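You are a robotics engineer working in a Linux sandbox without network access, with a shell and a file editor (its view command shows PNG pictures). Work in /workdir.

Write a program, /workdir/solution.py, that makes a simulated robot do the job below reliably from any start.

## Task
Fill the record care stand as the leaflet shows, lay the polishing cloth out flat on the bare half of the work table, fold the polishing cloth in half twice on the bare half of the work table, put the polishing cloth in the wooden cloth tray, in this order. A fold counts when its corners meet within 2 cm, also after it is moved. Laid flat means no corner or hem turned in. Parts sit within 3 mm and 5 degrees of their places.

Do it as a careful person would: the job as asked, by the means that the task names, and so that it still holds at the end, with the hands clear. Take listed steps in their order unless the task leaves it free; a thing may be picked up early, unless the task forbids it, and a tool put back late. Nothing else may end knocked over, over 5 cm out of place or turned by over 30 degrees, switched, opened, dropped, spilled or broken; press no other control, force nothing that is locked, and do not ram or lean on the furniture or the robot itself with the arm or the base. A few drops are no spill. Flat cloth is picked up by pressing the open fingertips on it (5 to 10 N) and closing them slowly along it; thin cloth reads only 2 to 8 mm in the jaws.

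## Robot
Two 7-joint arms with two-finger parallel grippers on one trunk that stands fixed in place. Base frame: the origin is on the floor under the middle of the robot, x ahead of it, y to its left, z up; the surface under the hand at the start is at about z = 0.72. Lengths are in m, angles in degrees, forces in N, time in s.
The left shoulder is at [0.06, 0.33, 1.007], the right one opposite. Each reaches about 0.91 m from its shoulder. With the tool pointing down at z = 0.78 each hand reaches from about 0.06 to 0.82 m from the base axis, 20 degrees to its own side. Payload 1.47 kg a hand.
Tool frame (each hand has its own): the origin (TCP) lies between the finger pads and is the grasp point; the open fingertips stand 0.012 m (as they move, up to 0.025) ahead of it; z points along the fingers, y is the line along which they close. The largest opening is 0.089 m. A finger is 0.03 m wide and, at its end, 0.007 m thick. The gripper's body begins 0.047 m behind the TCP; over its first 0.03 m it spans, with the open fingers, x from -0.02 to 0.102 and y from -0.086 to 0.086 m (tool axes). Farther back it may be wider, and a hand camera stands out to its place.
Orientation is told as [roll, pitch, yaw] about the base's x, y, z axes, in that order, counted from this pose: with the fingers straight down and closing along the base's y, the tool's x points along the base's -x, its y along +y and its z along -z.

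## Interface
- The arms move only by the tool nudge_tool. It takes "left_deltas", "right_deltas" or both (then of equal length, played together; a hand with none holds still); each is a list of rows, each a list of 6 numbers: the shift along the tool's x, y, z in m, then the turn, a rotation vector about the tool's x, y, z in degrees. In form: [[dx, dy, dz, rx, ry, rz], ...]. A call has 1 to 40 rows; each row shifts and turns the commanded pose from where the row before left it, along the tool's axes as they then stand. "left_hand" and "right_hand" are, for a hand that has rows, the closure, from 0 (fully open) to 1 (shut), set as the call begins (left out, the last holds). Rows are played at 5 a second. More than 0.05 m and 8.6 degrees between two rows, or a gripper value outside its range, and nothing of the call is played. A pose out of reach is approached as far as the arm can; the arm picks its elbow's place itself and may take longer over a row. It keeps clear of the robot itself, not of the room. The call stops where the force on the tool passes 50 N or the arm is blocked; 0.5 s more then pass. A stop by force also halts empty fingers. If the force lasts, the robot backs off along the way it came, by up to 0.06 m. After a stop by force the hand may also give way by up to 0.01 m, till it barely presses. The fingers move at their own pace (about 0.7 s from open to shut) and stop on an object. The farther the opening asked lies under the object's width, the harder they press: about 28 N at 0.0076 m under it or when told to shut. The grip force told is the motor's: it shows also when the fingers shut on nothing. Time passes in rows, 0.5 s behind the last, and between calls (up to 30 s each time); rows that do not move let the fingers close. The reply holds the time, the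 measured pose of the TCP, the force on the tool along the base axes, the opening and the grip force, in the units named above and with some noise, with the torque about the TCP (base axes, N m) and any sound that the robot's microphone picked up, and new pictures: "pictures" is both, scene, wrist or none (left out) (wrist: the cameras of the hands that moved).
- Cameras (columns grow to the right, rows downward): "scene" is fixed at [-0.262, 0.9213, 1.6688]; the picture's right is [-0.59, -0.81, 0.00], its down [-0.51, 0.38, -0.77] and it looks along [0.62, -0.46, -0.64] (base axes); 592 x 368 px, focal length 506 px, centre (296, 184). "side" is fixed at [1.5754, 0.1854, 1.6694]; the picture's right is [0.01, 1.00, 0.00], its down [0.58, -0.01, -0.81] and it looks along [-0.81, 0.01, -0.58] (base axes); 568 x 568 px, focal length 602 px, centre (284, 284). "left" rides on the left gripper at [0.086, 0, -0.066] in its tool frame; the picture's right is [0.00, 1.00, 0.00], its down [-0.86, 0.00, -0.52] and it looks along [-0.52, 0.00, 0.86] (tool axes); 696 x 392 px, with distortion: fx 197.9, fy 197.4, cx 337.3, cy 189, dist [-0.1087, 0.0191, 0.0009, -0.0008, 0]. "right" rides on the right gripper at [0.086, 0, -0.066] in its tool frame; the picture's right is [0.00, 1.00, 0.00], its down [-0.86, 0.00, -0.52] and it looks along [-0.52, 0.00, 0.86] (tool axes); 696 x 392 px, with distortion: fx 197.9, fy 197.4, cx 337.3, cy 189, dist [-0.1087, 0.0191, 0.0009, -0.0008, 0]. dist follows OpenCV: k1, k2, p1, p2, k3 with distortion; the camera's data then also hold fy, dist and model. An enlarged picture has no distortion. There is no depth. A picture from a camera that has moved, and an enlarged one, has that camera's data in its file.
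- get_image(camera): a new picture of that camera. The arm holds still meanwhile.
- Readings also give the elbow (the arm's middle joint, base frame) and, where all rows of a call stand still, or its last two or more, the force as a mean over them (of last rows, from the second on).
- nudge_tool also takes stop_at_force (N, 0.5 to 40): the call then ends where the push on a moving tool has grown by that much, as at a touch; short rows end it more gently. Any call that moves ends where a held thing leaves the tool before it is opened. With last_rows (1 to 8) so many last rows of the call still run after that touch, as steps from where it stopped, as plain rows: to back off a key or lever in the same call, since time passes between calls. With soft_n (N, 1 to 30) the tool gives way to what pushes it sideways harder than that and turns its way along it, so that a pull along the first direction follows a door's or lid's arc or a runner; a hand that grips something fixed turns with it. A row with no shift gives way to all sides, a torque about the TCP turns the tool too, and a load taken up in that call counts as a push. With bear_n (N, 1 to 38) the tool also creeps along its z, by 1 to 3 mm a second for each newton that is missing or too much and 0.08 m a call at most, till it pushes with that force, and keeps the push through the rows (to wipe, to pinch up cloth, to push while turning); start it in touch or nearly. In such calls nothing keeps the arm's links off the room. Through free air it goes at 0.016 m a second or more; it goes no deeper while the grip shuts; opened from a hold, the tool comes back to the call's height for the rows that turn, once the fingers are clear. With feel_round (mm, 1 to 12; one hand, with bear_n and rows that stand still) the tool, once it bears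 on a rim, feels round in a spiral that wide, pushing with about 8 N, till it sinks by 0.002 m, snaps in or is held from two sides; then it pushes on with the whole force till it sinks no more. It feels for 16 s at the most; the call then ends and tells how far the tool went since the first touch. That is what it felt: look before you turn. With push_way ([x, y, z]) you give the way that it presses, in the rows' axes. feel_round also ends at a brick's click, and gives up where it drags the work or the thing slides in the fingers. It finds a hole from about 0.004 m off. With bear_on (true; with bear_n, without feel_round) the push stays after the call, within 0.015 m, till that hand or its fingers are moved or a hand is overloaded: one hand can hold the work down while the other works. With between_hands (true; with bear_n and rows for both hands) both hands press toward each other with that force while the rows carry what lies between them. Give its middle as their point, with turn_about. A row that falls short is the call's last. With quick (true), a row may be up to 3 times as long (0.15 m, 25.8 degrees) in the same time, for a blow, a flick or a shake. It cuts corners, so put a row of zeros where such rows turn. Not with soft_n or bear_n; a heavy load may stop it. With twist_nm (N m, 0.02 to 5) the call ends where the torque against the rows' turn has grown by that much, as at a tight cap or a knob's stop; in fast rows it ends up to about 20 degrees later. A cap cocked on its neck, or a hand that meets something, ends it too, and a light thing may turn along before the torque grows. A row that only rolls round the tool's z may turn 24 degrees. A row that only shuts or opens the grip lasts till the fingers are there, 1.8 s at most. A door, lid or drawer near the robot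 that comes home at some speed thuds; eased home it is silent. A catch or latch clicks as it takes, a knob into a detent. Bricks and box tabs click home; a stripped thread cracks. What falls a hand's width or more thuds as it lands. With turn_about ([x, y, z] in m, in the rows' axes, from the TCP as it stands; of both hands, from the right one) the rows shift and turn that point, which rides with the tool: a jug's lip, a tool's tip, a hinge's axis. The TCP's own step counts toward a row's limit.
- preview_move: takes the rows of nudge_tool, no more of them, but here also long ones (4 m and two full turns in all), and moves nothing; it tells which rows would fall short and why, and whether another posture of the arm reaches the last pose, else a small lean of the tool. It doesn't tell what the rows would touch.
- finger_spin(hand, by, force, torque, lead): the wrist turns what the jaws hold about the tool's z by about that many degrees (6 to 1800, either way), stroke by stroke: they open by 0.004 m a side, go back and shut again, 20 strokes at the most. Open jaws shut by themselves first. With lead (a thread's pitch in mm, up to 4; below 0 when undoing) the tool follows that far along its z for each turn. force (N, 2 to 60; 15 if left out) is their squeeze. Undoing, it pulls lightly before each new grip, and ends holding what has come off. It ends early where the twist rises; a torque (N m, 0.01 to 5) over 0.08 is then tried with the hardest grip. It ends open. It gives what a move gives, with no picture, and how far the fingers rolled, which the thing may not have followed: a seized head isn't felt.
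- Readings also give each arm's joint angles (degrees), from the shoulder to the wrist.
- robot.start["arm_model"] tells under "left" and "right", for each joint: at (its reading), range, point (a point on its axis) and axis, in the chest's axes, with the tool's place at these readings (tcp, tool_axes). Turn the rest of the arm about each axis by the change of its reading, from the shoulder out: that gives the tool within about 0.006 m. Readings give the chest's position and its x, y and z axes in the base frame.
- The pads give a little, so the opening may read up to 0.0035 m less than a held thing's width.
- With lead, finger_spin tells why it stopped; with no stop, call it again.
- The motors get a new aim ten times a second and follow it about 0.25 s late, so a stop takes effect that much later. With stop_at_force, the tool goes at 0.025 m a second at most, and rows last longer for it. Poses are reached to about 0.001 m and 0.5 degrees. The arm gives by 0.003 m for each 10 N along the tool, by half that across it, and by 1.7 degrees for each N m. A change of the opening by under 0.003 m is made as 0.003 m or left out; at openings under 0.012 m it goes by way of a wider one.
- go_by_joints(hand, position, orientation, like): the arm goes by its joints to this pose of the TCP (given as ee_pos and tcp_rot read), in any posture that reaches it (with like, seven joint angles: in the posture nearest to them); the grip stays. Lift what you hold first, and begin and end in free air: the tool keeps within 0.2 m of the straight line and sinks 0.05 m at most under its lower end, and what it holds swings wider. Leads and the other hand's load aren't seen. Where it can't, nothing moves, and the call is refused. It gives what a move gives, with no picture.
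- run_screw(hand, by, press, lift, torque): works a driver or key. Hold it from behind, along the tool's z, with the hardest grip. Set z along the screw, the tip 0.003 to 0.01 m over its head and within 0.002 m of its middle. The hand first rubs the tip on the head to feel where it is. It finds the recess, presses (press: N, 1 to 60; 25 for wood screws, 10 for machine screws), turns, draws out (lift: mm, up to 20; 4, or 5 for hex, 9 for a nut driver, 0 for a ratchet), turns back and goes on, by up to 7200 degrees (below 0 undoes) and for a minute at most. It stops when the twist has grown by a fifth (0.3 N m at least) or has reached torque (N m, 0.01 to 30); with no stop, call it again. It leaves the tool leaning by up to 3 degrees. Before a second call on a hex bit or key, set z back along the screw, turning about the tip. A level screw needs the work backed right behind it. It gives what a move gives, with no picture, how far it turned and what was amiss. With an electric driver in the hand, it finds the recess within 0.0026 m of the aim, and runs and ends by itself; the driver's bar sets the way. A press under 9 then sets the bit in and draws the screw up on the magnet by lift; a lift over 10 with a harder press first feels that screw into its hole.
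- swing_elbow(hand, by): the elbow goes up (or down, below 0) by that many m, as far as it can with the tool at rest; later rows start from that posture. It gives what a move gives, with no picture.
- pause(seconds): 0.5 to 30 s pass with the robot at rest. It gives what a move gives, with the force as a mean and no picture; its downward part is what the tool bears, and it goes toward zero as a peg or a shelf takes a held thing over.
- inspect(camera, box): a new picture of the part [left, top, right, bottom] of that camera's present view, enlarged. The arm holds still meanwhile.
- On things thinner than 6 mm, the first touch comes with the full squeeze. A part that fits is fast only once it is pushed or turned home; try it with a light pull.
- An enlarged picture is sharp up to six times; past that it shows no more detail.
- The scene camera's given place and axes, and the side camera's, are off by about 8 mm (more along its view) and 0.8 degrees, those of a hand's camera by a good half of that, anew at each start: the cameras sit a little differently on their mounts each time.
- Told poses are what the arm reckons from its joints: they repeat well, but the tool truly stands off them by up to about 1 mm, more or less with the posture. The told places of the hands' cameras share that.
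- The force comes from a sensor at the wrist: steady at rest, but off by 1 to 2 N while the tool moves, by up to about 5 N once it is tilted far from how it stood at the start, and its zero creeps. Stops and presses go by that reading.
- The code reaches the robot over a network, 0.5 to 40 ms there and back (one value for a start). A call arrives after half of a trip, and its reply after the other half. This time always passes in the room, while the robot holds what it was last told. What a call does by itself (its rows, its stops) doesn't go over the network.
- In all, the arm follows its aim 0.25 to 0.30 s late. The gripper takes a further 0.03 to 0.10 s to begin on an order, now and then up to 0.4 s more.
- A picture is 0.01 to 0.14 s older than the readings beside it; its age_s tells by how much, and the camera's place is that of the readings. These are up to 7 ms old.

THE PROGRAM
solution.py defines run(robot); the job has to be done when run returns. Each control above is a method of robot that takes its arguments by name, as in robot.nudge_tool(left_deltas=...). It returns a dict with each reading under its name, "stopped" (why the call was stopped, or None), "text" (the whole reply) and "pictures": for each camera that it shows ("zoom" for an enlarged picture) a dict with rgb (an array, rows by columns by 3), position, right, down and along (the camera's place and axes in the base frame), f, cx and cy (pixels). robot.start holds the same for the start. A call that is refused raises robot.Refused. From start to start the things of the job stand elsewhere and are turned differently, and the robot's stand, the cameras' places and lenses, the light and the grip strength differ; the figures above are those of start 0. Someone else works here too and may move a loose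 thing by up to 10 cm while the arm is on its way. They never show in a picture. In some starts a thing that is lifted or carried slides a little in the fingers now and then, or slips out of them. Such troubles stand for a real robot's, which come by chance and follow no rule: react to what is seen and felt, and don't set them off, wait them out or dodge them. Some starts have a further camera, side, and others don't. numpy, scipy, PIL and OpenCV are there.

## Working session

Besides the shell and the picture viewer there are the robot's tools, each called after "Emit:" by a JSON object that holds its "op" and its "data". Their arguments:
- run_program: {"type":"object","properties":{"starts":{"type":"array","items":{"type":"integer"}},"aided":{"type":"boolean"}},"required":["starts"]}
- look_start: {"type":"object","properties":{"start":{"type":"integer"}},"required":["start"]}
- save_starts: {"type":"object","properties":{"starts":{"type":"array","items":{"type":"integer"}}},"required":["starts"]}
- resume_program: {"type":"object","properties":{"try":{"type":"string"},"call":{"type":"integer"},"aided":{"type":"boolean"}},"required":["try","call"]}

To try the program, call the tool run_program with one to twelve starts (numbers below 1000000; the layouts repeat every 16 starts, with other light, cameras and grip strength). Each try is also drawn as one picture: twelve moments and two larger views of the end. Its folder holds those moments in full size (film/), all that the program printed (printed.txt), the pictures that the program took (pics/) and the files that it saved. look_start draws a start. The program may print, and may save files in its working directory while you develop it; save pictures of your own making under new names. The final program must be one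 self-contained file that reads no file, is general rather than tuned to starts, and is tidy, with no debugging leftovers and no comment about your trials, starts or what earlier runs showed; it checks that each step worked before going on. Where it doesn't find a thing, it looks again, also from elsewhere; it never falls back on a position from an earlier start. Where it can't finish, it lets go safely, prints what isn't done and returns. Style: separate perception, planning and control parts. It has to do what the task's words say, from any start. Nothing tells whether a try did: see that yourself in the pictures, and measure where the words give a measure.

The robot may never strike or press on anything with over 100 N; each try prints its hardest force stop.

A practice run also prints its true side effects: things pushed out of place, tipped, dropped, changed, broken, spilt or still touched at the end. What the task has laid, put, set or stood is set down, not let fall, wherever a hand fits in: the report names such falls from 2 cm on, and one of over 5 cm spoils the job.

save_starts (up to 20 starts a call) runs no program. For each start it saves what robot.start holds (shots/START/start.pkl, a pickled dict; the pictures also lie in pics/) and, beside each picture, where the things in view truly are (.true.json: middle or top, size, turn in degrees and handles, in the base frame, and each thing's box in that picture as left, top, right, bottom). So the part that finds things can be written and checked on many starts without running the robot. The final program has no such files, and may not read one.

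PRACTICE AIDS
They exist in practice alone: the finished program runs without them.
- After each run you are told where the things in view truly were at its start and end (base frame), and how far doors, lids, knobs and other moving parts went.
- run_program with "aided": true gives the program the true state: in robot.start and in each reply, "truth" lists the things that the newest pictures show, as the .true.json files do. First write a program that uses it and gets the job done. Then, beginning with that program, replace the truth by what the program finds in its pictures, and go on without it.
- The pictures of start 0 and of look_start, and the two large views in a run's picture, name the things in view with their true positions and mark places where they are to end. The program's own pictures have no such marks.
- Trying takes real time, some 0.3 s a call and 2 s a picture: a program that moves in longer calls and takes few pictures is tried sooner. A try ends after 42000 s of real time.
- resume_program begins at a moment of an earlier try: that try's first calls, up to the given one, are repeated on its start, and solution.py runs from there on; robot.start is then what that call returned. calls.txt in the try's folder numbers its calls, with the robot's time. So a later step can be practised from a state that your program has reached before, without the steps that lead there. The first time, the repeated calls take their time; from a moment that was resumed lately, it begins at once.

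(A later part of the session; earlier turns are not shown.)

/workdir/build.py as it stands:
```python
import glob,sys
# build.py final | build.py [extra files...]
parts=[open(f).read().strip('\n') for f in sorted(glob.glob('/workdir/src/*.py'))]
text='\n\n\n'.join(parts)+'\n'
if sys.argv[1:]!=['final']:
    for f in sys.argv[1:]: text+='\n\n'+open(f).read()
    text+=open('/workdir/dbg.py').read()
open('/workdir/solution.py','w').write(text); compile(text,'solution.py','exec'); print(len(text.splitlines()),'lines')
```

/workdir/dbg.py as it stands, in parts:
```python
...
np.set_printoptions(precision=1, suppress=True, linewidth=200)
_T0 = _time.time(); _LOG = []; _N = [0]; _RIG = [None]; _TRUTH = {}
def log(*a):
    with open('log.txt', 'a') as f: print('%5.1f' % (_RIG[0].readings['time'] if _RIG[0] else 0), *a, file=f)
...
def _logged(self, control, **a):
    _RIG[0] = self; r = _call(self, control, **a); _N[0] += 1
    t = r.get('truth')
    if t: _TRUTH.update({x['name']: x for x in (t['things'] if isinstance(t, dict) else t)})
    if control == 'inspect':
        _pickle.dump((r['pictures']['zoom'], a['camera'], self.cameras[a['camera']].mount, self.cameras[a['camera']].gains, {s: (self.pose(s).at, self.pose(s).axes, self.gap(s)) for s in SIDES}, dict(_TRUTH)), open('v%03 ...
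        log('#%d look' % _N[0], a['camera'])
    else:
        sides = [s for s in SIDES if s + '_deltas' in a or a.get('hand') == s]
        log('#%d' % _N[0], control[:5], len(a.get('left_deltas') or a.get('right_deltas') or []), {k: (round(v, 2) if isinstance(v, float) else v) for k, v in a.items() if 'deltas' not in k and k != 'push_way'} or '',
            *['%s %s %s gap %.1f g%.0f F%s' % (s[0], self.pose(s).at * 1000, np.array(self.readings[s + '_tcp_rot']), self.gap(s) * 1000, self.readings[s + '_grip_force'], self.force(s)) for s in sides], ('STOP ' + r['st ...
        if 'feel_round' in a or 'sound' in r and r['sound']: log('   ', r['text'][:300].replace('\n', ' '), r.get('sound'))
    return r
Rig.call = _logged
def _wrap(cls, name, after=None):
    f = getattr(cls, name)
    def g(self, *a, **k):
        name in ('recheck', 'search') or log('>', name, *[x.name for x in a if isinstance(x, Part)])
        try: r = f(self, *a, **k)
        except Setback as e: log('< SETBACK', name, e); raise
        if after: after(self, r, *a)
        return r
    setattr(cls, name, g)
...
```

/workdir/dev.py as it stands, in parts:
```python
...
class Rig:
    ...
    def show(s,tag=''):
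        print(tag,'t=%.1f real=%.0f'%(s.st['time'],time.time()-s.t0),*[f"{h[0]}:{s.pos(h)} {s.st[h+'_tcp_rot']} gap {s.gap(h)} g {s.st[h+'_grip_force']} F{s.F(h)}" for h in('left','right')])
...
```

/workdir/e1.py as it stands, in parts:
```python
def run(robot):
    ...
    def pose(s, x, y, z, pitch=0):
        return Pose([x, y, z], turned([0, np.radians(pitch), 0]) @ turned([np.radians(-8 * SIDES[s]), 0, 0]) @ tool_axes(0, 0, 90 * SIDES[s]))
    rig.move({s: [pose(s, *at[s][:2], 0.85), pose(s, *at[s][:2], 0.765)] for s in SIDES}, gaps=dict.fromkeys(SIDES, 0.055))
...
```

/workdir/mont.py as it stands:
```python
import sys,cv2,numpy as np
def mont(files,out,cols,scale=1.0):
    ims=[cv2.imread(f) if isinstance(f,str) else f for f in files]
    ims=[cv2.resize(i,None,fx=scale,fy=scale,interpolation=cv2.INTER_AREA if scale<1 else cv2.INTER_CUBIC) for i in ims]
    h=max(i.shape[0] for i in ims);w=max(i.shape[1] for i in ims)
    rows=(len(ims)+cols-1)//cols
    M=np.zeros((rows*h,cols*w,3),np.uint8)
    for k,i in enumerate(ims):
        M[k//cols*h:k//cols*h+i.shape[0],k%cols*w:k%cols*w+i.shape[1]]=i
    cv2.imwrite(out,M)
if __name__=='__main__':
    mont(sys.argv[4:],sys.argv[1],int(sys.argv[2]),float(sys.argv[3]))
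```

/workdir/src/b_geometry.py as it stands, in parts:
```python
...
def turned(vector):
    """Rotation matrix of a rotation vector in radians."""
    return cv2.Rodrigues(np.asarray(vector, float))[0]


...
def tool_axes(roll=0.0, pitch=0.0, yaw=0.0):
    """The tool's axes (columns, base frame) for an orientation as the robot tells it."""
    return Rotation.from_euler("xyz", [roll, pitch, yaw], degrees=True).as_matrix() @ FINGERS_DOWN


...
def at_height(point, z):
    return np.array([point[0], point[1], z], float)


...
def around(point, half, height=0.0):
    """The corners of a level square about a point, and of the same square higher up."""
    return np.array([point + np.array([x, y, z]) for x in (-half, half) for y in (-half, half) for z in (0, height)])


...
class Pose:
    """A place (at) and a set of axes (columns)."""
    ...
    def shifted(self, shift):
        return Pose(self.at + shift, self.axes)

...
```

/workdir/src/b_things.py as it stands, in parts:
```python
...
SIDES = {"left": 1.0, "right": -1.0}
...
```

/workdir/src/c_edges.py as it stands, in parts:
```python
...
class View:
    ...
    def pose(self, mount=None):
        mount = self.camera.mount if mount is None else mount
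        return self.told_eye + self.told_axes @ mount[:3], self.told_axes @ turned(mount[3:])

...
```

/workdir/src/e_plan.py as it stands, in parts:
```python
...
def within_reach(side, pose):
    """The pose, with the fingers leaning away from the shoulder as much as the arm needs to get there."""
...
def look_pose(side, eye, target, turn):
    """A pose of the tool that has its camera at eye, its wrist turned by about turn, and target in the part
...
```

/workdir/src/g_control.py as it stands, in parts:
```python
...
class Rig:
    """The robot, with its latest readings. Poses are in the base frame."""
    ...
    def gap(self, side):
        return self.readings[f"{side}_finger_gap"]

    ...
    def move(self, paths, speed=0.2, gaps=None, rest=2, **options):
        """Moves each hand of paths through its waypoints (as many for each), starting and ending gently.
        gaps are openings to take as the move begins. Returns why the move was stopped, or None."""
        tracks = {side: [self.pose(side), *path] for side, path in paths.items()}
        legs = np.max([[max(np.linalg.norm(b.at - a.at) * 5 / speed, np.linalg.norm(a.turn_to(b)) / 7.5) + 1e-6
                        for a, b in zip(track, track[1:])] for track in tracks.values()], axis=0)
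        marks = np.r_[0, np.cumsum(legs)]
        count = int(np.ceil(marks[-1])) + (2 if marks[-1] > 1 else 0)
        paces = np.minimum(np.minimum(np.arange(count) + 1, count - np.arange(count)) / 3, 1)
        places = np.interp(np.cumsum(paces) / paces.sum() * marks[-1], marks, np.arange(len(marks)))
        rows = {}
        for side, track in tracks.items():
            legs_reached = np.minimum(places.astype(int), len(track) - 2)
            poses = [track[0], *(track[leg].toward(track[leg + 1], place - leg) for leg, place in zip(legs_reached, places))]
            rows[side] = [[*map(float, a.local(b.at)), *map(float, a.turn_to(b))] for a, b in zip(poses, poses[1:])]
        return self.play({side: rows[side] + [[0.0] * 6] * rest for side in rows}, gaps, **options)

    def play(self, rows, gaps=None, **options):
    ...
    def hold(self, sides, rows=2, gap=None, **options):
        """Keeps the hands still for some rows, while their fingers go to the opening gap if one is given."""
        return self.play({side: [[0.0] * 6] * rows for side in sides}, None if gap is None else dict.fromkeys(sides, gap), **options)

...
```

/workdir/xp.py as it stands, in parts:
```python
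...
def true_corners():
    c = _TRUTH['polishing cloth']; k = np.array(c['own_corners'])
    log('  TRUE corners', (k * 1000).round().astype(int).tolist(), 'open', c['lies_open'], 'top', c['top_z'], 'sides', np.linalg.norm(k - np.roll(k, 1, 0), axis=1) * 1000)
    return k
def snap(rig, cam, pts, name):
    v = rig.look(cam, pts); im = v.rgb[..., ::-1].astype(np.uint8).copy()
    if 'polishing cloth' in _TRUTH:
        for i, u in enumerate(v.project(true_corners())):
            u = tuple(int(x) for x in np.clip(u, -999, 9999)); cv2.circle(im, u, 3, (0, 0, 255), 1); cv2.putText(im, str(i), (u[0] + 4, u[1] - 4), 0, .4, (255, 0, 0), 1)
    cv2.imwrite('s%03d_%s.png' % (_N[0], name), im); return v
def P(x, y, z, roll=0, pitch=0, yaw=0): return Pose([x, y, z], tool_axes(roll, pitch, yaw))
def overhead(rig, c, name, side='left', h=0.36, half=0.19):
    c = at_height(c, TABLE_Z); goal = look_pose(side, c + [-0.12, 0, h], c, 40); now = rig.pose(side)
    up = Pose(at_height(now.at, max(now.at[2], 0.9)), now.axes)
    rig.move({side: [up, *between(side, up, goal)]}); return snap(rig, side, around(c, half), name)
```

```bash
cd /workdir && sed -i 's/np.radians(-8 \* SIDES\[s\])/np.radians(-0 * SIDES[s])/' e1.py && python build.py xp.py e1.py
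```

```text
1267 lines
```

Emit:
{"op": "resume_program", "data": {"try": "010_start9", "call": 58, "aided": true}}

```text
start 9: the program ran to its end; ended at 137 s after 19 calls; force stops 0; side effects: none; picture: runs/014_start9/film.png
truly, at the start (base frame, m): record wash bottle middle [0.53, 0.465, 0.8], turned -90.0 degrees; stylus fluid vial middle [0.45, 0.285, 0.78], turned -90.0 degrees; record weight middle [0.525, 0.38, 0.766], turned -90.0 degrees; single adaptor middle [0.448, 0.346, 0.754], turned -90.0 degrees; velvet record brush middle [0.447, 0.446, 0.763], turned -86.0 degrees; bubble level middle [0.52, 0.295, 0.757], turned -90.0 degrees; polishing cloth middle [0.554, 0.084, 0.742], its own corners [[0.574, 0.063, 0.721], [0.636, 0.018, 0.725], [0.55, 0.124, 0.721], [0.448, 0.106, 0.721]], 21% lying open; bare half of the work table top [0.65, 0.31, 0.72], turned -90.0 degrees; tray top [0.507, -0.275, 0.725], turned -88.0 degrees; cream care board middle [0.565, 0.38, 0.734], turned -90.0 degrees; record care stand middle [0.65, 0.38, 0.76], turned -90.0 degrees
truly, at the end (base frame, m): record wash bottle middle [0.53, 0.465, 0.8], turned -90.0 degrees; stylus fluid vial middle [0.45, 0.285, 0.78], turned -90.0 degrees; record weight middle [0.525, 0.38, 0.766], turned -90.0 degrees; single adaptor middle [0.448, 0.346, 0.754], turned -90.0 degrees; velvet record brush middle [0.447, 0.446, 0.763], turned -86.0 degrees; bubble level middle [0.52, 0.295, 0.757], turned -90.0 degrees; polishing cloth middle [0.593, 0.05, 0.722], its own corners [[0.458, 0.219, 0.721], [0.447, -0.089, 0.735], [0.661, -0.104, 0.725], [0.698, 0.171, 0.721]], 84% lying open; bare half of the work table top [0.65, 0.31, 0.72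], turned -90.0 degrees; tray top [0.507, -0.275, 0.725], turned -88.0 degrees; wooden cloth tray middle [0.507, -0.275, 0.731], turned -88.0 degrees; badge tray middle [0.72, -0.41, 0.732], turned -90.0 degrees; cream care board middle [0.565, 0.38, 0.734], turned -90.0 degrees; pin badge middle [0.748, -0.36, 0.727], turned -97.0 degrees; leaflet middle [0.866, 0.215, 0.853], turned -89.0 degrees
truly, parts that move: badge press plunger slides from 0 (shut) to 31 (open) mm: -0 at the start, -0 to -0 on the way, -0 at the end; badge die slide slides from 0 (shut) to 100 (open) mm: 0 at the start, 0 to 0 on the way, 0 at the end
```

```bash
cd /workdir && cat > show.py <<'E'
import sys,glob,cv2,numpy as np,os
# show.py runprefix height [name filters] -> v/a.png of s*.png
a=sys.argv[1:]; H=int(a[1]) if len(a)>1 else 330
runs=sorted(glob.glob('runs/'+a[0]+'*')) if a and a[0]!='-' else sorted(glob.glob('runs/*'))[-1:]
rows=[];W=1800
for run in runs:
    rows.append([]);w=0
    for f in sorted(glob.glob(run+'/s[0-9]*.png')):
        if len(a)>2 and not any(k in os.path.basename(f) for k in a[2:]): continue
        i=cv2.imread(f); i=cv2.resize(i,(int(i.shape[1]*H/i.shape[0]),H),interpolation=cv2.INTER_AREA)
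        cv2.putText(i,run.split('start')[1]+':'+os.path.basename(f)[1:-4],(3,12),0,0.42,(255,255,255),1)
        if w+i.shape[1]>W: rows.append([]);w=0
        rows[-1].append(i);w+=i.shape[1]
rows=[np.hstack(r) for r in rows if r];W=max(r.shape[1] for r in rows)
cv2.imwrite('v/a.png',np.vstack([np.pad(r,((0,0),(0,W-r.shape[1]),(0,0))) for r in rows]))
E
cut -c1-260 runs/014_start9/log.txt; python show.py - 340
```

```text
 91.9   TRUE corners [[704, 197, 721], [631, -80, 721], [396, -83, 733], [409, 179, 721]] open 0.92 top 0.745 sides [295.5 286.5 235.3 262.6]
 91.9 [-120.5, -77.4, 67.8, 60.8, 88.4, 128.1, 175.3] [4.6, -26.4, 0.3, 136.7, 0.1, 69.6, -175.2]
 94.4 #1 go_by 0 {'hand': 'right', 'position': [0.42, -0.2, 1.0], 'orientation': [0, 0, -90], 'like': [0, 0, 0, 90, 0, 90, -135]} r [ 420.2 -199.7 1000.3] [  0.   -0.2 -90.1] gap 40.2 g0 F[ 0.4 -0.3  0.3] 
100.4 #2 go_by 0 {'hand': 'left', 'position': [0.42, 0.33, 1.0], 'orientation': [0, 0, 90], 'like': [0, 0, 0, 90, 0, 90, -135]} l [419.9 329.9 999.9] [ 0.  -0.3 90.1] gap 40.6 g0 F[-0.4  0.1  0.1] 
103.4 #3 nudge 12 {'left_hand': 0.38, 'right_hand': 0.38} l [428.8 159.6 766. ] [ 0.1  0.2 90.2] gap 55.4 g0 F[-0.4  0.4  0.2] r [415.8 -64.8 765.2] [ -0.1   0.2 -90. ] gap 55.4 g0 F[-0.1  0.   0.2] 
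104.8 #4 nudge 4  l [428.9 161.4 748.4] [ 0.1  0.2 89.6] gap 55.4 g0 F[-0.3  0.2  0.2] r [416.1 -65.  748.5] [ -0.1   0.2 -90.1] gap 55.4 g0 F[-0.1 -0.2  0.3] 
105.8 #5 nudge 2 {'bear_n': 7} l [429.3 161.1 743.3] [ 0.1  0.2 89.7] gap 55.8 g0 F[-0.2  0.   1.3] r [415.9 -64.8 743.2] [  0.    0.2 -90. ] gap 55.4 g0 F[-0.5 -0.4  2.1] 
111.5 #6 nudge 2 {'left_hand': 1.0, 'right_hand': 1.0, 'bear_n': 7} l [430.1 160.1 746. ] [ 0.   0.1 89.6] gap 2.7 g7 F[-1.2  1.2  7. ] r [416.9 -64.  746.1] [  0.3   0.1 -89.9] gap 9.4 g26 F[1.1 0.8 6. ] 
113.7 #7 nudge 8  l [427.8 161.6 796.3] [ 0.1  0.2 90. ] gap 2.7 g6 F[-0.6 -2.2  0.1] r [415.5 -65.3 797. ] [ -0.4  -0.2 -90. ] gap 2.3 g7 F[ 0.   2.2 -0.3] 
113.7 #8 look left
113.7   TRUE corners [[662, 200, 721], [618, -78, 721], [405, -92, 781], [430, 185, 761]] open 0.76 top 0.79 sides [235.9 281.5 221.7 278.8]
118.5 #9 nudge 21  l [329.3 173.8 930.6] [-0.3  0.2 90.1] gap 2.3 g5 F[-0.3 -6.8  0.1] r [329.3 -77.6 931.1] [  0.2   0.6 -89.9] gap 2.3 g6 F[-0.1  6.8 -0.1] 
118.5 #10 look side
118.5   TRUE corners [[342, 212, 660], [313, -55, 660], [318, -106, 914], [328, 186, 892]] open 0.1 top 0.927 sides [233.9 268.6 259.1 293. ]
123.2 #11 nudge 20  l [649.5 175.3 751.7] [-19.9   0.   89.7] gap 2.3 g5 F[-1.  -3.8  1.2] r [649.1 -81.7 750. ] [ 19.8   0.  -90. ] gap 2.3 g7 F[-0.2  4.2  0.6] 
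123.2 #12 look side
123.2   TRUE corners [[429, 222, 721], [416, -84, 735], [646, -111, 729], [657, 181, 724]] open 0.78 top 0.748 sides [231.7 306.6 231.7 292.2]
123.2 #13 look left
123.2   TRUE corners [[429, 222, 721], [416, -84, 735], [646, -111, 729], [657, 181, 724]] open 0.78 top 0.748 sides [231.7 306.6 231.7 292.2]
125.5 #14 nudge 3 {'left_hand': 0.72, 'right_hand': 0.72} l [649.4 174.4 752. ] [-19.9   0.   89.6] gap 24.6 g0 F[-0.6  0.4  0.1] r [648.9 -80.8 750.6] [ 19.8   0.  -90. ] gap 24.6 g0 F[ 0.4 -0.4  2.6] 
125.5 #15 look left
125.5   TRUE corners [[430, 222, 721], [416, -84, 735], [636, -105, 728], [660, 169, 726]] open 0.81 top 0.749 sides [236.1 306.6 221.1 275.1]
129.6 #16 nudge 17  l [701.6 180.4 848.3] [-20.   -0.5  90.5] gap 24.6 g0 F[-0.5  0.4  0. ] r [701.3 -84.  849. ] [ 20.   -0.7 -90. ] gap 24.6 g0 F[-0.1  0.2  0.4] 
132.8 #17 nudge 13  r [ 418.8 -249.4  998.9] [  0.2   0.  -60.3] gap 24.6 g0 F[-0.1  0.  -0.2] 
137.0 #18 nudge 18  l [ 510.1   51.6 1021.2] [-0.3 -4.5  1.9] gap 24.6 g0 F[-0.3  0.2  0.2] 
137.0 #19 look left
137.0   TRUE corners [[458, 219, 721], [447, -89, 735], [661, -104, 725], [698, 171, 721]] open 0.84 top 0.737 sides [244.8 308.5 214.8 277.5]
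137.0 done real 373
```

View /workdir/v/a.png

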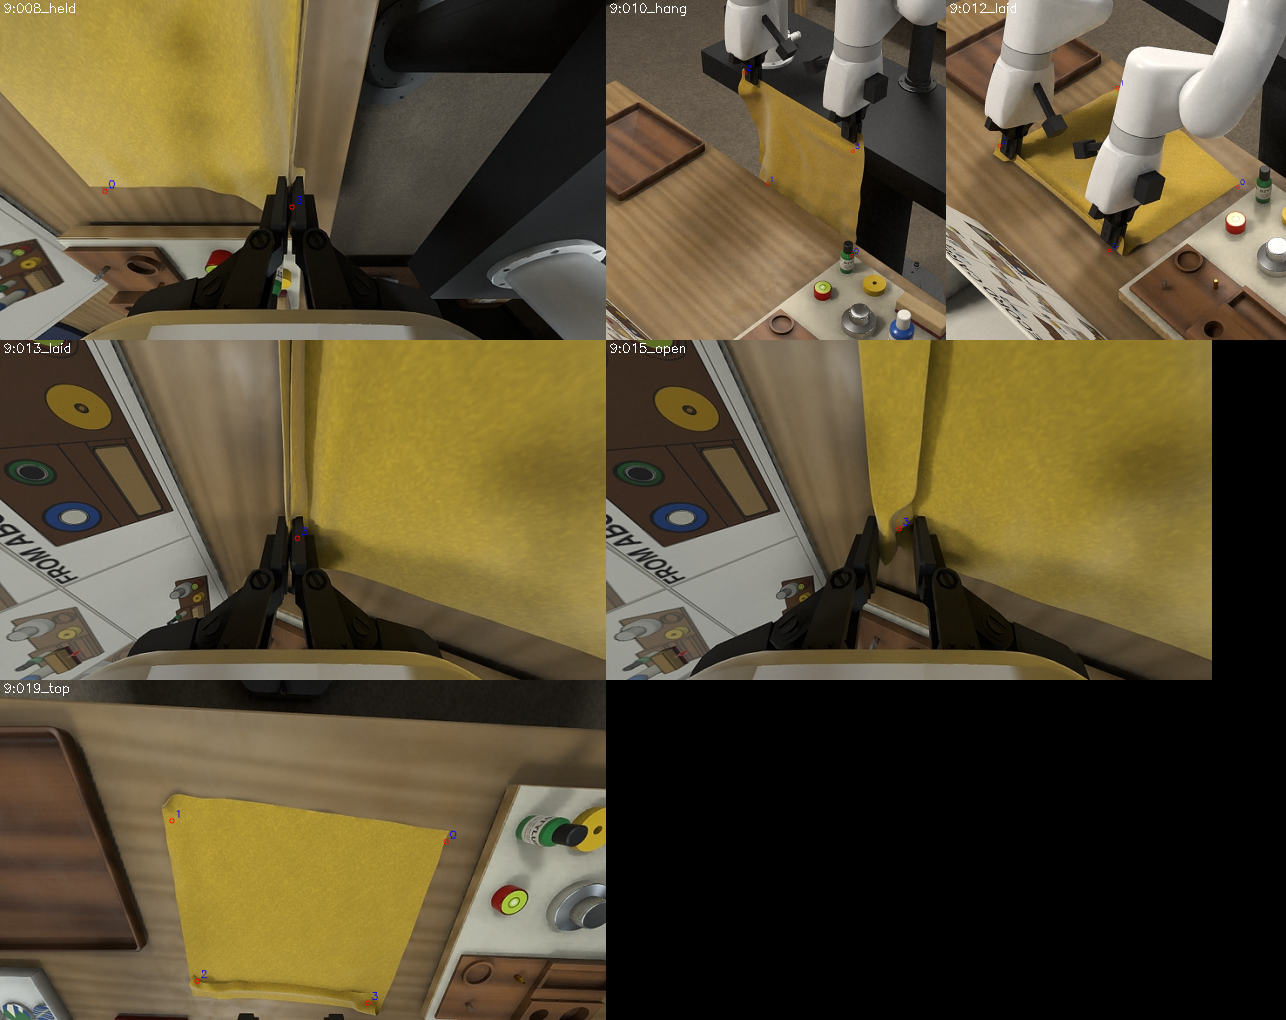

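```bash
cd /workdir && cat >> xp.py <<'E'
def xpose(s, x, y, z, pitch=0, yaw=90):
    return within_reach(s, Pose([x, y, z], turned([0, np.radians(pitch), 0]) @ tool_axes(0, 0, yaw * SIDES[s])))
def pinch(rig, goals, gap=0.055, bear=7):
    S = list(goals)
    up = {s: Pose(at_height(rig.pose(s).at, max(rig.pose(s).at[2], 0.82)), rig.pose(s).axes) for s in S}
    rig.move({s: [up[s], Pose(at_height(g.at, 0.82), g.axes), Pose(at_height(g.at, 0.76), g.axes)] for s, g in goals.items()}, gaps=dict.fromkeys(S, gap), rest=0)
    rig.move({s: [Pose(at_height(g.at, 0.7425), g.axes)] for s, g in goals.items()}, 0.05, rest=1)
    rig.hold(S, 2, bear_n=bear); rig.hold(S, 2, 0.0, bear_n=bear)
    if max(rig.gap(s) for s in S) > 0.003: rig.hold(S, 2, 0.0, bear_n=3)
def park_right(rig): 
    now = rig.pose('right'); rig.move({'right': [Pose(at_height(now.at, max(now.at[2], 0.85)), now.axes), P(0.42, -0.25, 0.95, yaw=-70)]})
E
cat > e1.py <<'E'
def run(robot):
    rig = Rig(robot); k = true_corners(); edge = 0.38
    c = at_height(k[1], 0.725)
    rig.move({'left': [look_pose('left', c + [-0.07, 0.07, 0.13], c, 30)]}); snap(rig, 'left', around(c, 0.05), 'corner')
    rig.move({'left': [P(0.45, 0.22, 0.95, yaw=90)]})
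    pinch(rig, {'left': xpose('left', k[0][0] + 0.02, k[0][1] - 0.018, 0), 'right': xpose('right', k[1][0] + 0.012, k[1][1] + 0.018, 0)})
    half = (rig.pose('left').at[1] - rig.pose('right').at[1]) / 2; mid = 0.05
    def both(*pts): return {s: [xpose(s, x, mid + SIDES[s] * half, z, p) for x, z, p in pts] for s in SIDES}
    rig.move(both((0.50, 0.80, 0), (edge + 0.25, 1.0, 0), (edge + 0.30, 1.03, 0)), 0.15)
    snap(rig, 'side', around(np.array([edge + 0.3, mid, 0.72]), 0.17, 0.35), 'hang')
    rig.move(both((edge + 0.20, 0.97, 0), (edge + 0.04, 0.80, 0), (edge - 0.035, 0.75, 0)), 0.12)
    snap(rig, 'side', around(np.array([edge + 0.1, mid, 0.72]), 0.19, 0.05), 'laid')
    rig.hold(SIDES, 3, 0.04)
    rig.move(both((edge - 0.035, 0.85, 0)), 0.1)
    snap(rig, 'left', None, 'open')
    park_right(rig)
    overhead(rig, [edge + 0.12, mid], 'top')
E
python build.py xp.py e1.py
```

```text
1269 lines
```

Emit:
{"op": "resume_program", "data": {"try": "014_start9", "call": 77, "aided": true}}

```text
start 9: the program ran to its end; ended at 169 s after 17 calls; force stops 0; side effects: none; picture: runs/015_start9/film.png
truly, at the start (base frame, m): record wash bottle middle [0.53, 0.465, 0.8], turned -90.0 degrees; stylus fluid vial middle [0.45, 0.285, 0.78], turned -90.0 degrees; record weight middle [0.525, 0.38, 0.766], turned -90.0 degrees; single adaptor middle [0.448, 0.346, 0.754], turned -90.0 degrees; velvet record brush middle [0.447, 0.446, 0.763], turned -86.0 degrees; bubble level middle [0.52, 0.295, 0.757], turned -90.0 degrees; polishing cloth middle [0.554, 0.084, 0.742], its own corners [[0.574, 0.063, 0.721], [0.636, 0.018, 0.725], [0.55, 0.124, 0.721], [0.448, 0.106, 0.721]], 21% lying open; bare half of the work table top [0.65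, 0.31, 0.72], turned -90.0 degrees; tray top [0.507, -0.275, 0.725], turned -88.0 degrees; cream care board middle [0.565, 0.38, 0.734], turned -90.0 degrees; record care stand middle [0.65, 0.38, 0.76], turned -90.0 degrees
truly, at the end (base frame, m): record wash bottle middle [0.53, 0.465, 0.8], turned -90.0 degrees; stylus fluid vial middle [0.45, 0.285, 0.78], turned -90.0 degrees; record weight middle [0.525, 0.38, 0.766], turned -90.0 degrees; single adaptor middle [0.448, 0.346, 0.754], turned -90.0 degrees; velvet record brush middle [0.447, 0.446, 0.763], turned -86.0 degrees; bubble level middle [0.52, 0.295, 0.757], turned -90.0 degrees; polishing cloth middle [0.595, 0.048, 0.722], its own corners [[0.457, 0.213, 0.721], [0.453, -0.094, 0.735], [0.665, -0.105, 0.725], [0.696, 0.171, 0.721]], 83% lying open; bare half of the work table top [0.65, 0.31, 0.72], turned -90.0 degrees; tray top [0.507, -0.275, 0.725], turned -88.0 degrees; wooden cloth tray middle [0.507, -0.275, 0.731], turned -88.0 degrees; badge tray middle [0.72, -0.41, 0.732], turned -90.0 degrees; pin badge middle [0.748, -0.36, 0.727], turned -97.0 degrees; pin badge middle [0.747, -0.41, 0.727], turned -96.0 degrees; cream care board middle [0.565, 0.38, 0.734], turned -90.0 degrees; pin badge middle [0.747, -0.461, 0.727], turned -82.0 degrees
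truly, parts that move: badge press plunger slides from 0 (shut) to 31 (open) mm: -0 at the start, -0 to -0 on the way, -0 at the end; badge die slide slides from 0 (shut) to 100 (open) mm: 0 at the start, 0 to 0 on the way, 0 at the end
```

```bash
cd /workdir && cut -c1-230 runs/015_start9/log.txt | grep -v look; python show.py - 340
```

```text
137.0   TRUE corners [[458, 219, 721], [447, -89, 735], [661, -104, 725], [698, 171, 721]] open 0.84 top 0.737 sides [244.8 308.5 214.8 277.5]
139.6 #1 nudge 10  l [475.2 -49.8 821.7] [  0.1 -19.9 -17.7] gap 24.6 g0 F[-0.3  0.3  0. ] 
139.6   TRUE corners [[458, 219, 721], [447, -89, 735], [661, -104, 725], [698, 171, 721]] open 0.84 top 0.737 sides [244.8 308.5 214.8 277.5]
144.1 #3 nudge 19  l [450.6 219.9 951. ] [-0.1 -0.1 89.8] gap 24.6 g0 F[-0.4  0.3 -0.3] 
147.8 #4 nudge 13 {'left_hand': 0.38, 'right_hand': 0.38} l [477.1 200.6 760.4] [-58.8  14.8  81.7] gap 54.2 g0 F[-0.9  0.2  2.2] r [457.9 -70.5 760.9] [ 55.6  28.3 -74.8] gap 54.2 g0 F[-0.4  0.7  3.5] 
149.4 #5 nudge 5  l [476.3 200.4 755.1] [-57.3  15.3  81.8] gap 52.3 g0 F[-6.3  2.1 35.8] r [457.7 -70.6 753.2] [ 54.6  28.9 -74.8] gap 53.4 g0 F[-5.3  0.1 29.9] 
150.3 #6 nudge 2 {'bear_n': 7} l [476.5 200.7 755.3] [-57.4  15.4  82. ] gap 52.6 g0 F[ 3.6 -2.4 25.1] r [457.4 -71.1 753.5] [ 55.2  29.  -74.9] gap 53.0 g0 F[-0.1  3.2 24. ] 
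151.7 #7 nudge 2 {'left_hand': 1.0, 'right_hand': 1.0, 'bear_n': 7} l [474.3 202.  744.6] [-58.8  15.   81.5] gap 0.0 g23 F[-0.9  0.4  0. ] r [455.6 -73.3 743.6] [ 55.4  28.1 -75. ] gap 0.0 g22 F[-0.3  0.3  1.9] 
155.8 #8 nudge 22  l [579.7 188.1 923.1] [-0.1 -0.1 90.4] gap 0.0 g22 F[-0.5  0.2 -0.3] r [564.5 -88.8 897.7] [ -0.1  -0.1 -90. ] gap 0.0 g22 F[-0.1 -0.5  0.1] 
155.8   TRUE corners [[457, 213, 721], [453, -94, 735], [665, -105, 725], [696, 171, 721]] open 0.83 top 0.737 sides [242.7 307.3 212.5 277.8]
156.8 #10 nudge 21  l [579.8 187.8 929. ] [-0.2 -0.1 90.4] gap 0.0 g22 F[-0.5  0.3 -0.1] r [564.8 -88.1 901.9] [  0.2   0.  -90.1] gap 0.0 g22 F[ 0.1 -0.1 -0.2] 
156.8   TRUE corners [[457, 213, 721], [453, -94, 735], [665, -105, 725], [696, 171, 721]] open 0.83 top 0.737 sides [242.7 307.3 212.5 277.8]
158.4 #12 nudge 3 {'left_hand': 0.55, 'right_hand': 0.55} l [579.8 187.9 929. ] [-0.2 -0.1 90.4] gap 40.2 g0 F[-0.6  0.3 -0.4] r [564.6 -87.7 901.7] [  0.2   0.  -90. ] gap 40.2 g0 F[ 0.  -0.1  0. ] 
162.4 #13 nudge 17  l [344.8 188.8 850.8] [ 0.3  0.2 89.9] gap 40.2 g0 F[-0.2  0.3  0.2] r [344.7 -88.4 850.3] [ -0.2   0.2 -90. ] gap 40.2 g0 F[0.  0.  0.1] 
162.4   TRUE corners [[457, 213, 721], [453, -94, 735], [665, -105, 725], [696, 171, 721]] open 0.83 top 0.737 sides [242.7 307.3 212.5 277.8]
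165.0 #15 nudge 10  r [ 420.1 -249.5  950.2] [  0.1  -0.2 -70.3] gap 40.2 g0 F[0.  0.1 0.1] 
169.2 #16 nudge 18  l [ 470.2   47.4 1020.5] [ 0.2 -4.4 -1.3] gap 40.2 g0 F[-0.3  0.5 -0.2] 
169.2   TRUE corners [[457, 213, 721], [453, -94, 735], [665, -105, 725], [696, 171, 721]] open 0.83 top 0.737 sides [242.7 307.3 212.5 277.8]
169.2 done real 362
```

View /workdir/v/a.png

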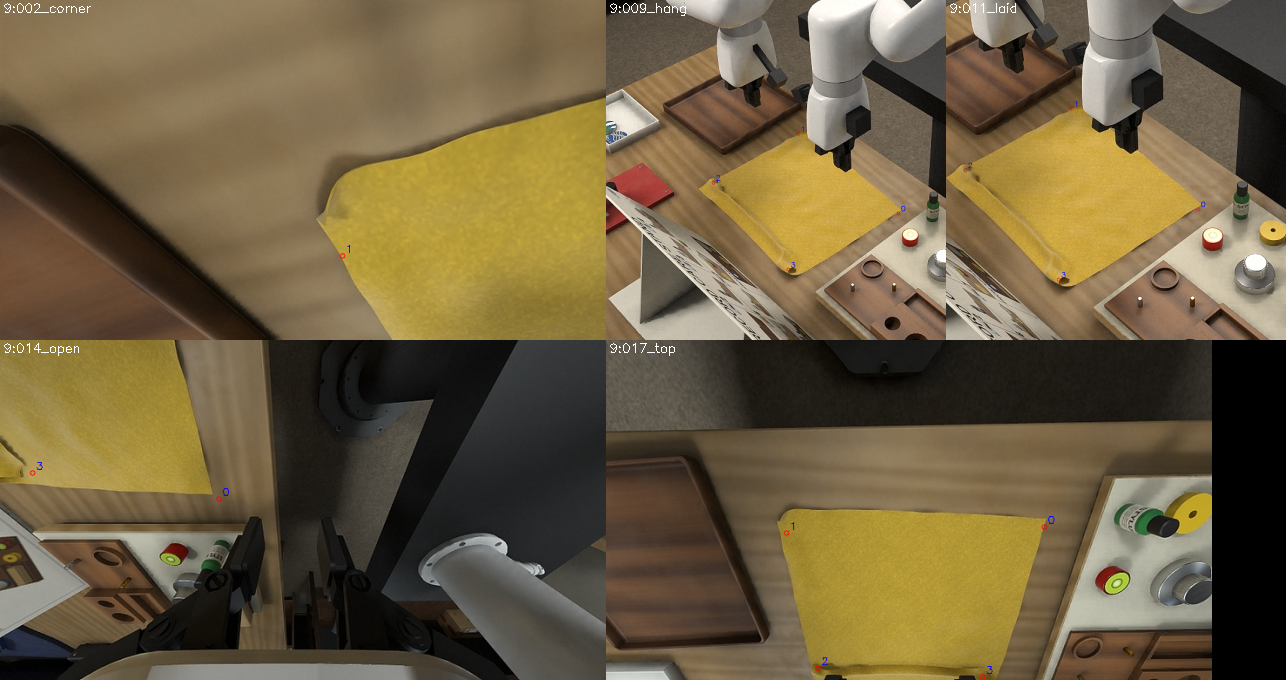

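```bash
cd /workdir && python - <<'E'
import cv2,numpy as np
def crop(f,x0,y0,x1,y1,k):
    i=cv2.imread(f); h,w=i.shape[:2]; print(i.shape); c=i[int(y0*h):int(y1*h),int(x0*w):int(x1*w)]
    c=cv2.resize(c,(600,int(600*c.shape[0]/c.shape[1])),interpolation=cv2.INTER_CUBIC).astype(np.float32)
    return np.clip((c-c.mean())*k+128,0,255).astype(np.uint8)
from mont import mont
mont([crop('runs/015_start9/s002_corner.png',.45,.3,.8,.9,1.8),crop('runs/015_start9/s011_laid.png',0,.42,.5,.9,1.8),crop('runs/014_start9/s015_open.png',.35,.25,.65,.75,2)],'v/a.png',3)
E
sed -i 's/    return within_reach(s, Pose(\[x, y, z\], turned/    return within_reach(s, Pose([x, y, max(z, 0.745)], turned/' xp.py
python - <<'E'
import re
p='/workdir/src/g_control.py'; s=open(p).read()
s=s.replace("""        return self.play({side: rows[side] + [[0.0] * 6] * rest for side in rows}, gaps, **options)
""","""        stopped = self.play({side: rows[side] + [[0.0] * 6] * rest for side in rows}, gaps, **options)
        if not stopped and any(np.linalg.norm(self.pose(side).at - path[-1].at) > 0.02 for side, path in paths.items()):
            return "the arm fell short of its goal"
        return stopped
""")
open(p,'w').write(s)
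p='/workdir/dbg.py'; s=open(p).read()
s=s.replace("        if 'feel_round' in a or","        _LAST[0] = r.get('text', '')\n        if 'feel_round' in a or")
s=s.replace("_TRUTH = {}\n","_TRUTH = {}; _LAST = ['']\n",1)
s=s.replace("def _wrap(cls","""_move = Rig.move
def _moved(self, *a, **k):
    r = _move(self, *a, **k)
    if r and 'fell short' in r: log('   SHORT', _LAST[0][:260].replace('\\n', ' '), self.readings['left_joint angles'], self.readings['right_joint angles'])
    return r
Rig.move = _moved
def _wrap(cls""",1)
open(p,'w').write(s)
E
python build.py xp.py e1.py
```

```text
(390, 696, 3)
(568, 568, 3)
(390, 696, 3)
1279 lines
```

View /workdir/v/a.png

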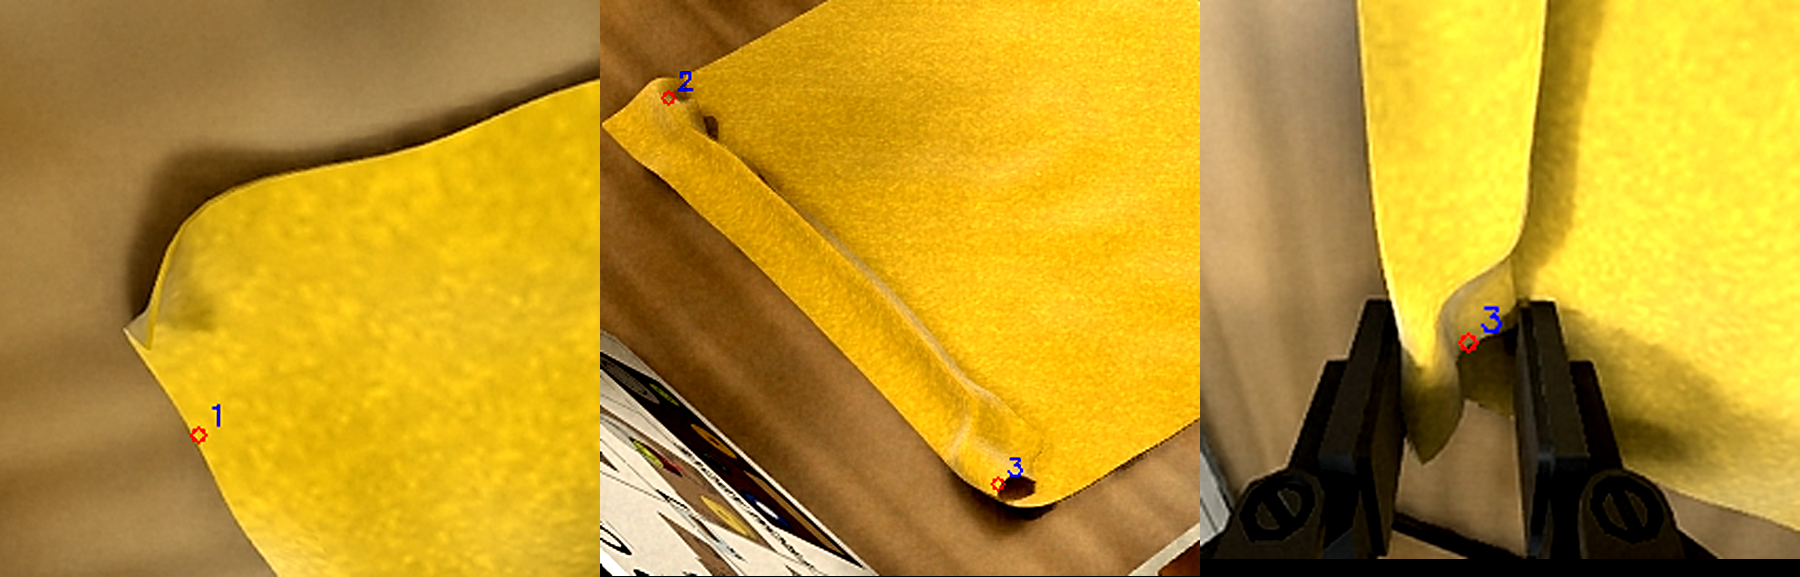

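Emit:
{"op": "resume_program", "data": {"try": "014_start9", "call": 77, "aided": true}}

```text
start 9: the program ran to its end; ended at 177 s after 18 calls; force stops 0; side effects: none; picture: runs/016_start9/film.png
truly, at the start (base frame, m): record wash bottle middle [0.53, 0.465, 0.8], turned -90.0 degrees; stylus fluid vial middle [0.45, 0.285, 0.78], turned -90.0 degrees; record weight middle [0.525, 0.38, 0.766], turned -90.0 degrees; single adaptor middle [0.448, 0.346, 0.754], turned -90.0 degrees; velvet record brush middle [0.447, 0.446, 0.763], turned -86.0 degrees; bubble level middle [0.52, 0.295, 0.757], turned -90.0 degrees; polishing cloth middle [0.554, 0.084, 0.742], its own corners [[0.574, 0.063, 0.721], [0.636, 0.018, 0.725], [0.55, 0.124, 0.721], [0.448, 0.106, 0.721]], 21% lying open; bare half of the work table top [0.65, 0.31, 0.72], turned -90.0 degrees; tray top [0.507, -0.275, 0.725], turned -88.0 degrees; cream care board middle [0.565, 0.38, 0.734], turned -90.0 degrees; record care stand middle [0.65, 0.38, 0.76], turned -90.0 degrees
truly, at the end (base frame, m): record wash bottle middle [0.53, 0.465, 0.8], turned -90.0 degrees; stylus fluid vial middle [0.45, 0.285, 0.78], turned -90.0 degrees; record weight middle [0.525, 0.38, 0.766], turned -90.0 degrees; single adaptor middle [0.448, 0.346, 0.754], turned -90.0 degrees; velvet record brush middle [0.447, 0.446, 0.763], turned -86.0 degrees; bubble level middle [0.52, 0.295, 0.757], turned -90.0 degrees; polishing cloth middle [0.463, 0.042, 0.713], its own corners [[0.358, 0.196, 0.652], [0.353, -0.11, 0.664], [0.615, -0.111, 0.721], [0.6, 0.182, 0.732]], 80% lying open; bare half of the work table top [0.65, 0.31, 0.72], turned -90.0 degrees; tray top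 [0.507, -0.275, 0.725], turned -88.0 degrees; wooden cloth tray middle [0.507, -0.275, 0.731], turned -88.0 degrees; badge tray middle [0.72, -0.41, 0.732], turned -90.0 degrees; pin badge middle [0.748, -0.36, 0.727], turned -97.0 degrees; pin badge middle [0.747, -0.41, 0.727], turned -96.0 degrees; cream care board middle [0.565, 0.38, 0.734], turned -90.0 degrees; pin badge middle [0.747, -0.461, 0.727], turned -82.0 degrees
truly, parts that move: badge press plunger slides from 0 (shut) to 31 (open) mm: -0 at the start, -0 to -0 on the way, -0 at the end; badge die slide slides from 0 (shut) to 100 (open) mm: 0 at the start, 0 to 0 on the way, 0 at the end
```

```bash
cd /workdir && cut -c1-230 runs/016_start9/log.txt | grep -v look; python show.py - 380
```

```text
137.0   TRUE corners [[458, 219, 721], [447, -89, 735], [661, -104, 725], [698, 171, 721]] open 0.84 top 0.737 sides [244.8 308.5 214.8 277.5]
139.6 #1 nudge 10  l [475.  -50.3 822.4] [  0.2 -19.9 -18. ] gap 24.6 g0 F[-0.5  0.3 -0.1] 
139.6   TRUE corners [[458, 219, 721], [447, -89, 735], [661, -104, 725], [698, 171, 721]] open 0.84 top 0.737 sides [244.8 308.5 214.8 277.5]
144.1 #3 nudge 19  l [449.1 220.4 950. ] [ 0.1  0.1 90.2] gap 24.6 g0 F[-0.3  0.1 -0.2] 
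146.6 #4 nudge 10 {'left_hand': 0.38, 'right_hand': 0.38} l [478.6 200.8 759.7] [-0.3 -0.2 90.1] gap 54.2 g0 F[-0.1  0.1  0.1] r [457.6 -71.1 759.3] [ -0.2   0.  -89.9] gap 54.2 g0 F[-0.1 -0.1 -0.2] 
148.2 #5 nudge 5  l [478.3 201.6 743.4] [-0.3  0.2 89.6] gap 54.2 g0 F[-0.5 -0.2  2. ] r [459.2 -71.  743.6] [ -0.1   0.1 -89.8] gap 54.2 g1 F[0.2 0.2 1. ] 
149.2 #6 nudge 2 {'bear_n': 7} l [479.4 201.6 742.5] [-0.4  0.1 89.6] gap 55.4 g1 F[-0.1  0.2  5.6] r [460.2 -70.7 742.8] [  0.2   0.1 -89.9] gap 55.0 g1 F[ 0.1 -0.6  4.9] 
155.0 #7 nudge 2 {'left_hand': 1.0, 'right_hand': 1.0, 'bear_n': 7} l [480.6 201.  746. ] [-0.5  0.  89.8] gap 5.5 g3 F[ 1.1 -0.1  7.1] r [461.  -70.3 745.9] [  0.5   0.1 -90. ] gap 2.3 g13 F[ 1.  -0.5  7.3] 
156.5 #8 nudge 2 {'left_hand': 1.0, 'right_hand': 1.0, 'bear_n': 3} l [479.3 201.8 746.1] [ 0.  -0.1 89.7] gap 2.0 g28 F[-0.2  0.2  3.9] r [460.4 -70.5 746. ] [  0.3   0.1 -90. ] gap 2.3 g13 F[0.9 0.3 3.2] 
160.5 #9 nudge 17  l [ 679.6  187.7 1028.4] [ 0.2  0.4 90.2] gap 2.0 g28 F[-0.7  0.3 -0.1] r [ 679.9  -85.  1027.2] [  3.4   1.1 -89.9] gap 2.3 g12 F[-0.1 -0.1  0. ] 
160.5   TRUE corners [[675, 201, 988], [681, -101, 1006], [669, -109, 732], [690, 178, 747]] open 0.09 top 1.022 sides [242.6 302.6 274.4 288.2]
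165.8 #11 nudge 23  l [345.6 187.6 749.9] [ 0.  -0.1 90.2] gap 2.0 g28 F[-0.2  0.3  0.3] r [345.2 -85.5 750.4] [  0.1   0.2 -90. ] gap 2.3 g13 F[ 0.2  0.1 -0.1] 
165.8   TRUE corners [[339, 201, 711], [345, -102, 730], [615, -111, 721], [603, 181, 732]] open 0.89 top 0.746 sides [265.6 303.7 270.3 292.5]
167.4 #13 nudge 3 {'left_hand': 0.55, 'right_hand': 0.55} l [345.7 187.6 750. ] [ 0.  -0.1 90.2] gap 40.2 g0 F[-0.4  0.4  0.1] r [345.3 -85.5 750.5] [  0.1   0.2 -90. ] gap 39.8 g0 F[0.2 0.1 0. ] 
170.0 #14 nudge 10  l [344.6 185.9 849.6] [-0.2 -0.1 89.7] gap 40.2 g0 F[-0.6  0.4 -0.3] r [346.3 -86.8 850.2] [  0.1   0.2 -90. ] gap 39.8 g0 F[ 0.   0.2 -0.3] 
170.0   TRUE corners [[358, 196, 652], [353, -110, 664], [615, -111, 721], [600, 182, 732]] open 0.8 top 0.732 sides [255.3 306.3 268.1 293.6]
172.6 #16 nudge 10  r [ 419.7 -249.3  949.9] [  0.   -0.1 -70.2] gap 39.8 g0 F[-0.2 -0.2 -0.1] 
176.8 #17 nudge 18  l [ 471.6   47.8 1020.7] [ 0.  -4.2 -1. ] gap 40.2 g0 F[-0.3  0.2 -0.1] 
176.8   TRUE corners [[358, 196, 652], [353, -110, 664], [615, -111, 721], [600, 182, 732]] open 0.8 top 0.732 sides [255.3 306.3 268.1 293.6]
176.8 done real 249
```

View /workdir/v/a.png

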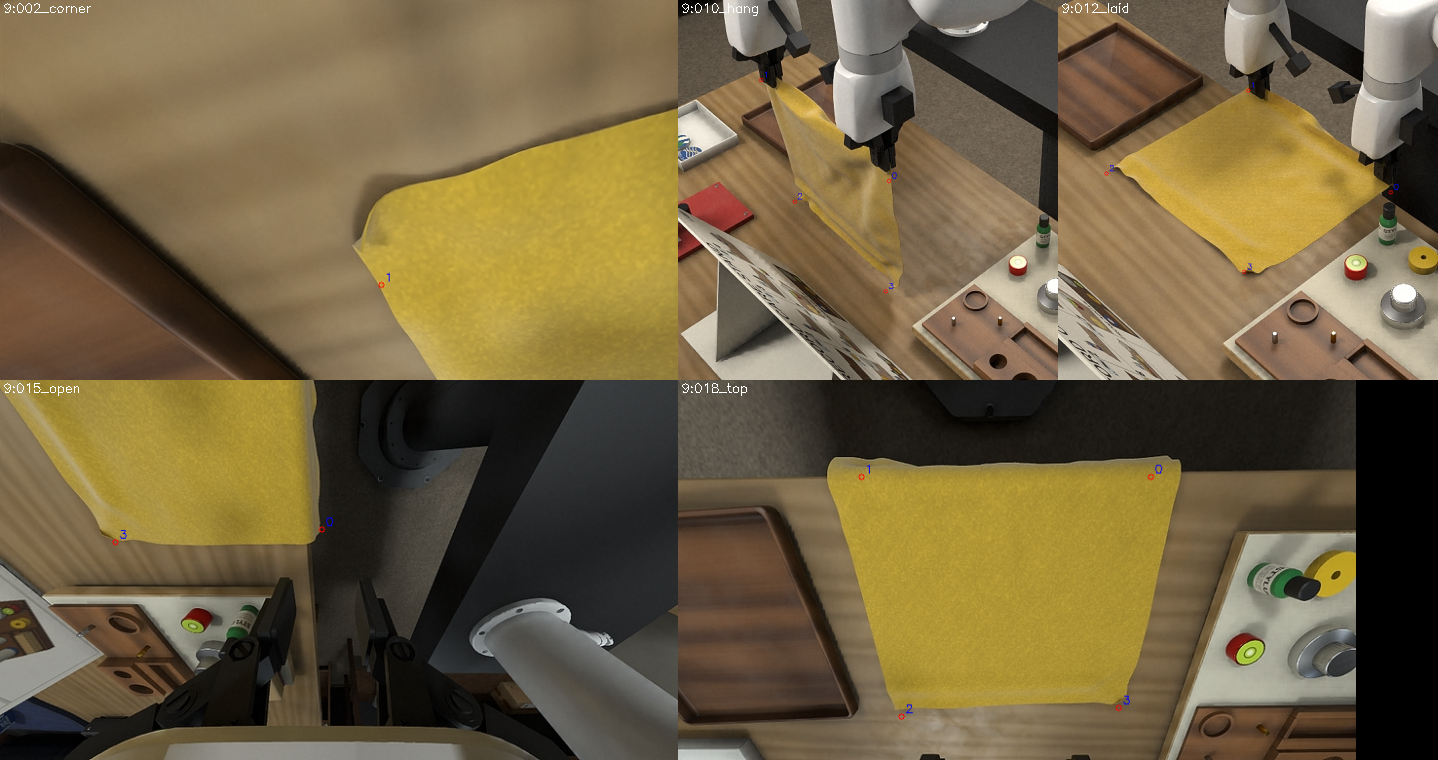

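```bash
cd /workdir && cat >> xp.py <<'E'
def touch(rig, goals, gap=0.02, bear=5):
    S = list(goals)
    up = {s: Pose(at_height(rig.pose(s).at, max(rig.pose(s).at[2], 0.80)), rig.pose(s).axes) for s in S}
    rig.move({s: [up[s], Pose(at_height(g.at, 0.80), g.axes), Pose(at_height(g.at, 0.765), g.axes)] for s, g in goals.items()}, gaps=dict.fromkeys(S, gap), rest=0)
    rig.move({s: [Pose(at_height(g.at, 0.7455), g.axes)] for s, g in goals.items()}, 0.05, rest=1)
    rig.hold(S, 2, bear_n=bear)
def shift(rig, sides, d, speed=0.06, **k):
    return rig.move({s: [rig.pose(s).shifted(np.array(d))] for s in sides}, speed, **k)
E
cat > e1.py <<'E'
def run(robot):
    rig = Rig(robot); k = true_corners(); edge = 0.38
    rig.move({'left': [P(0.5, 0.2, 0.90, yaw=30)]})
    touch(rig, {'left': xpose('left', k[3][0] - 0.012, k[3][1] - 0.012, 0, yaw=30), 'right': xpose('right', k[2][0] - 0.015, k[2][1] + 0.02, 0, yaw=0)}, 0.0)
    true_corners()
    shift(rig, SIDES, [0.085, 0, 0], bear_n=4)
    snap(rig, 'side', around(np.array([edge + 0.15, 0.04, 0.72]), 0.19, 0.05), 'dragged')
    shift(rig, SIDES, [0, 0, 0.08], 0.15)
    park_right(rig)
    overhead(rig, [edge + 0.16, 0.04], 'top')
    snap(rig, 'side', around(np.array([edge + 0.15, 0.04, 0.72]), 0.15, 0.02), 'end')
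E
python build.py xp.py e1.py
```

```text
1281 lines
```

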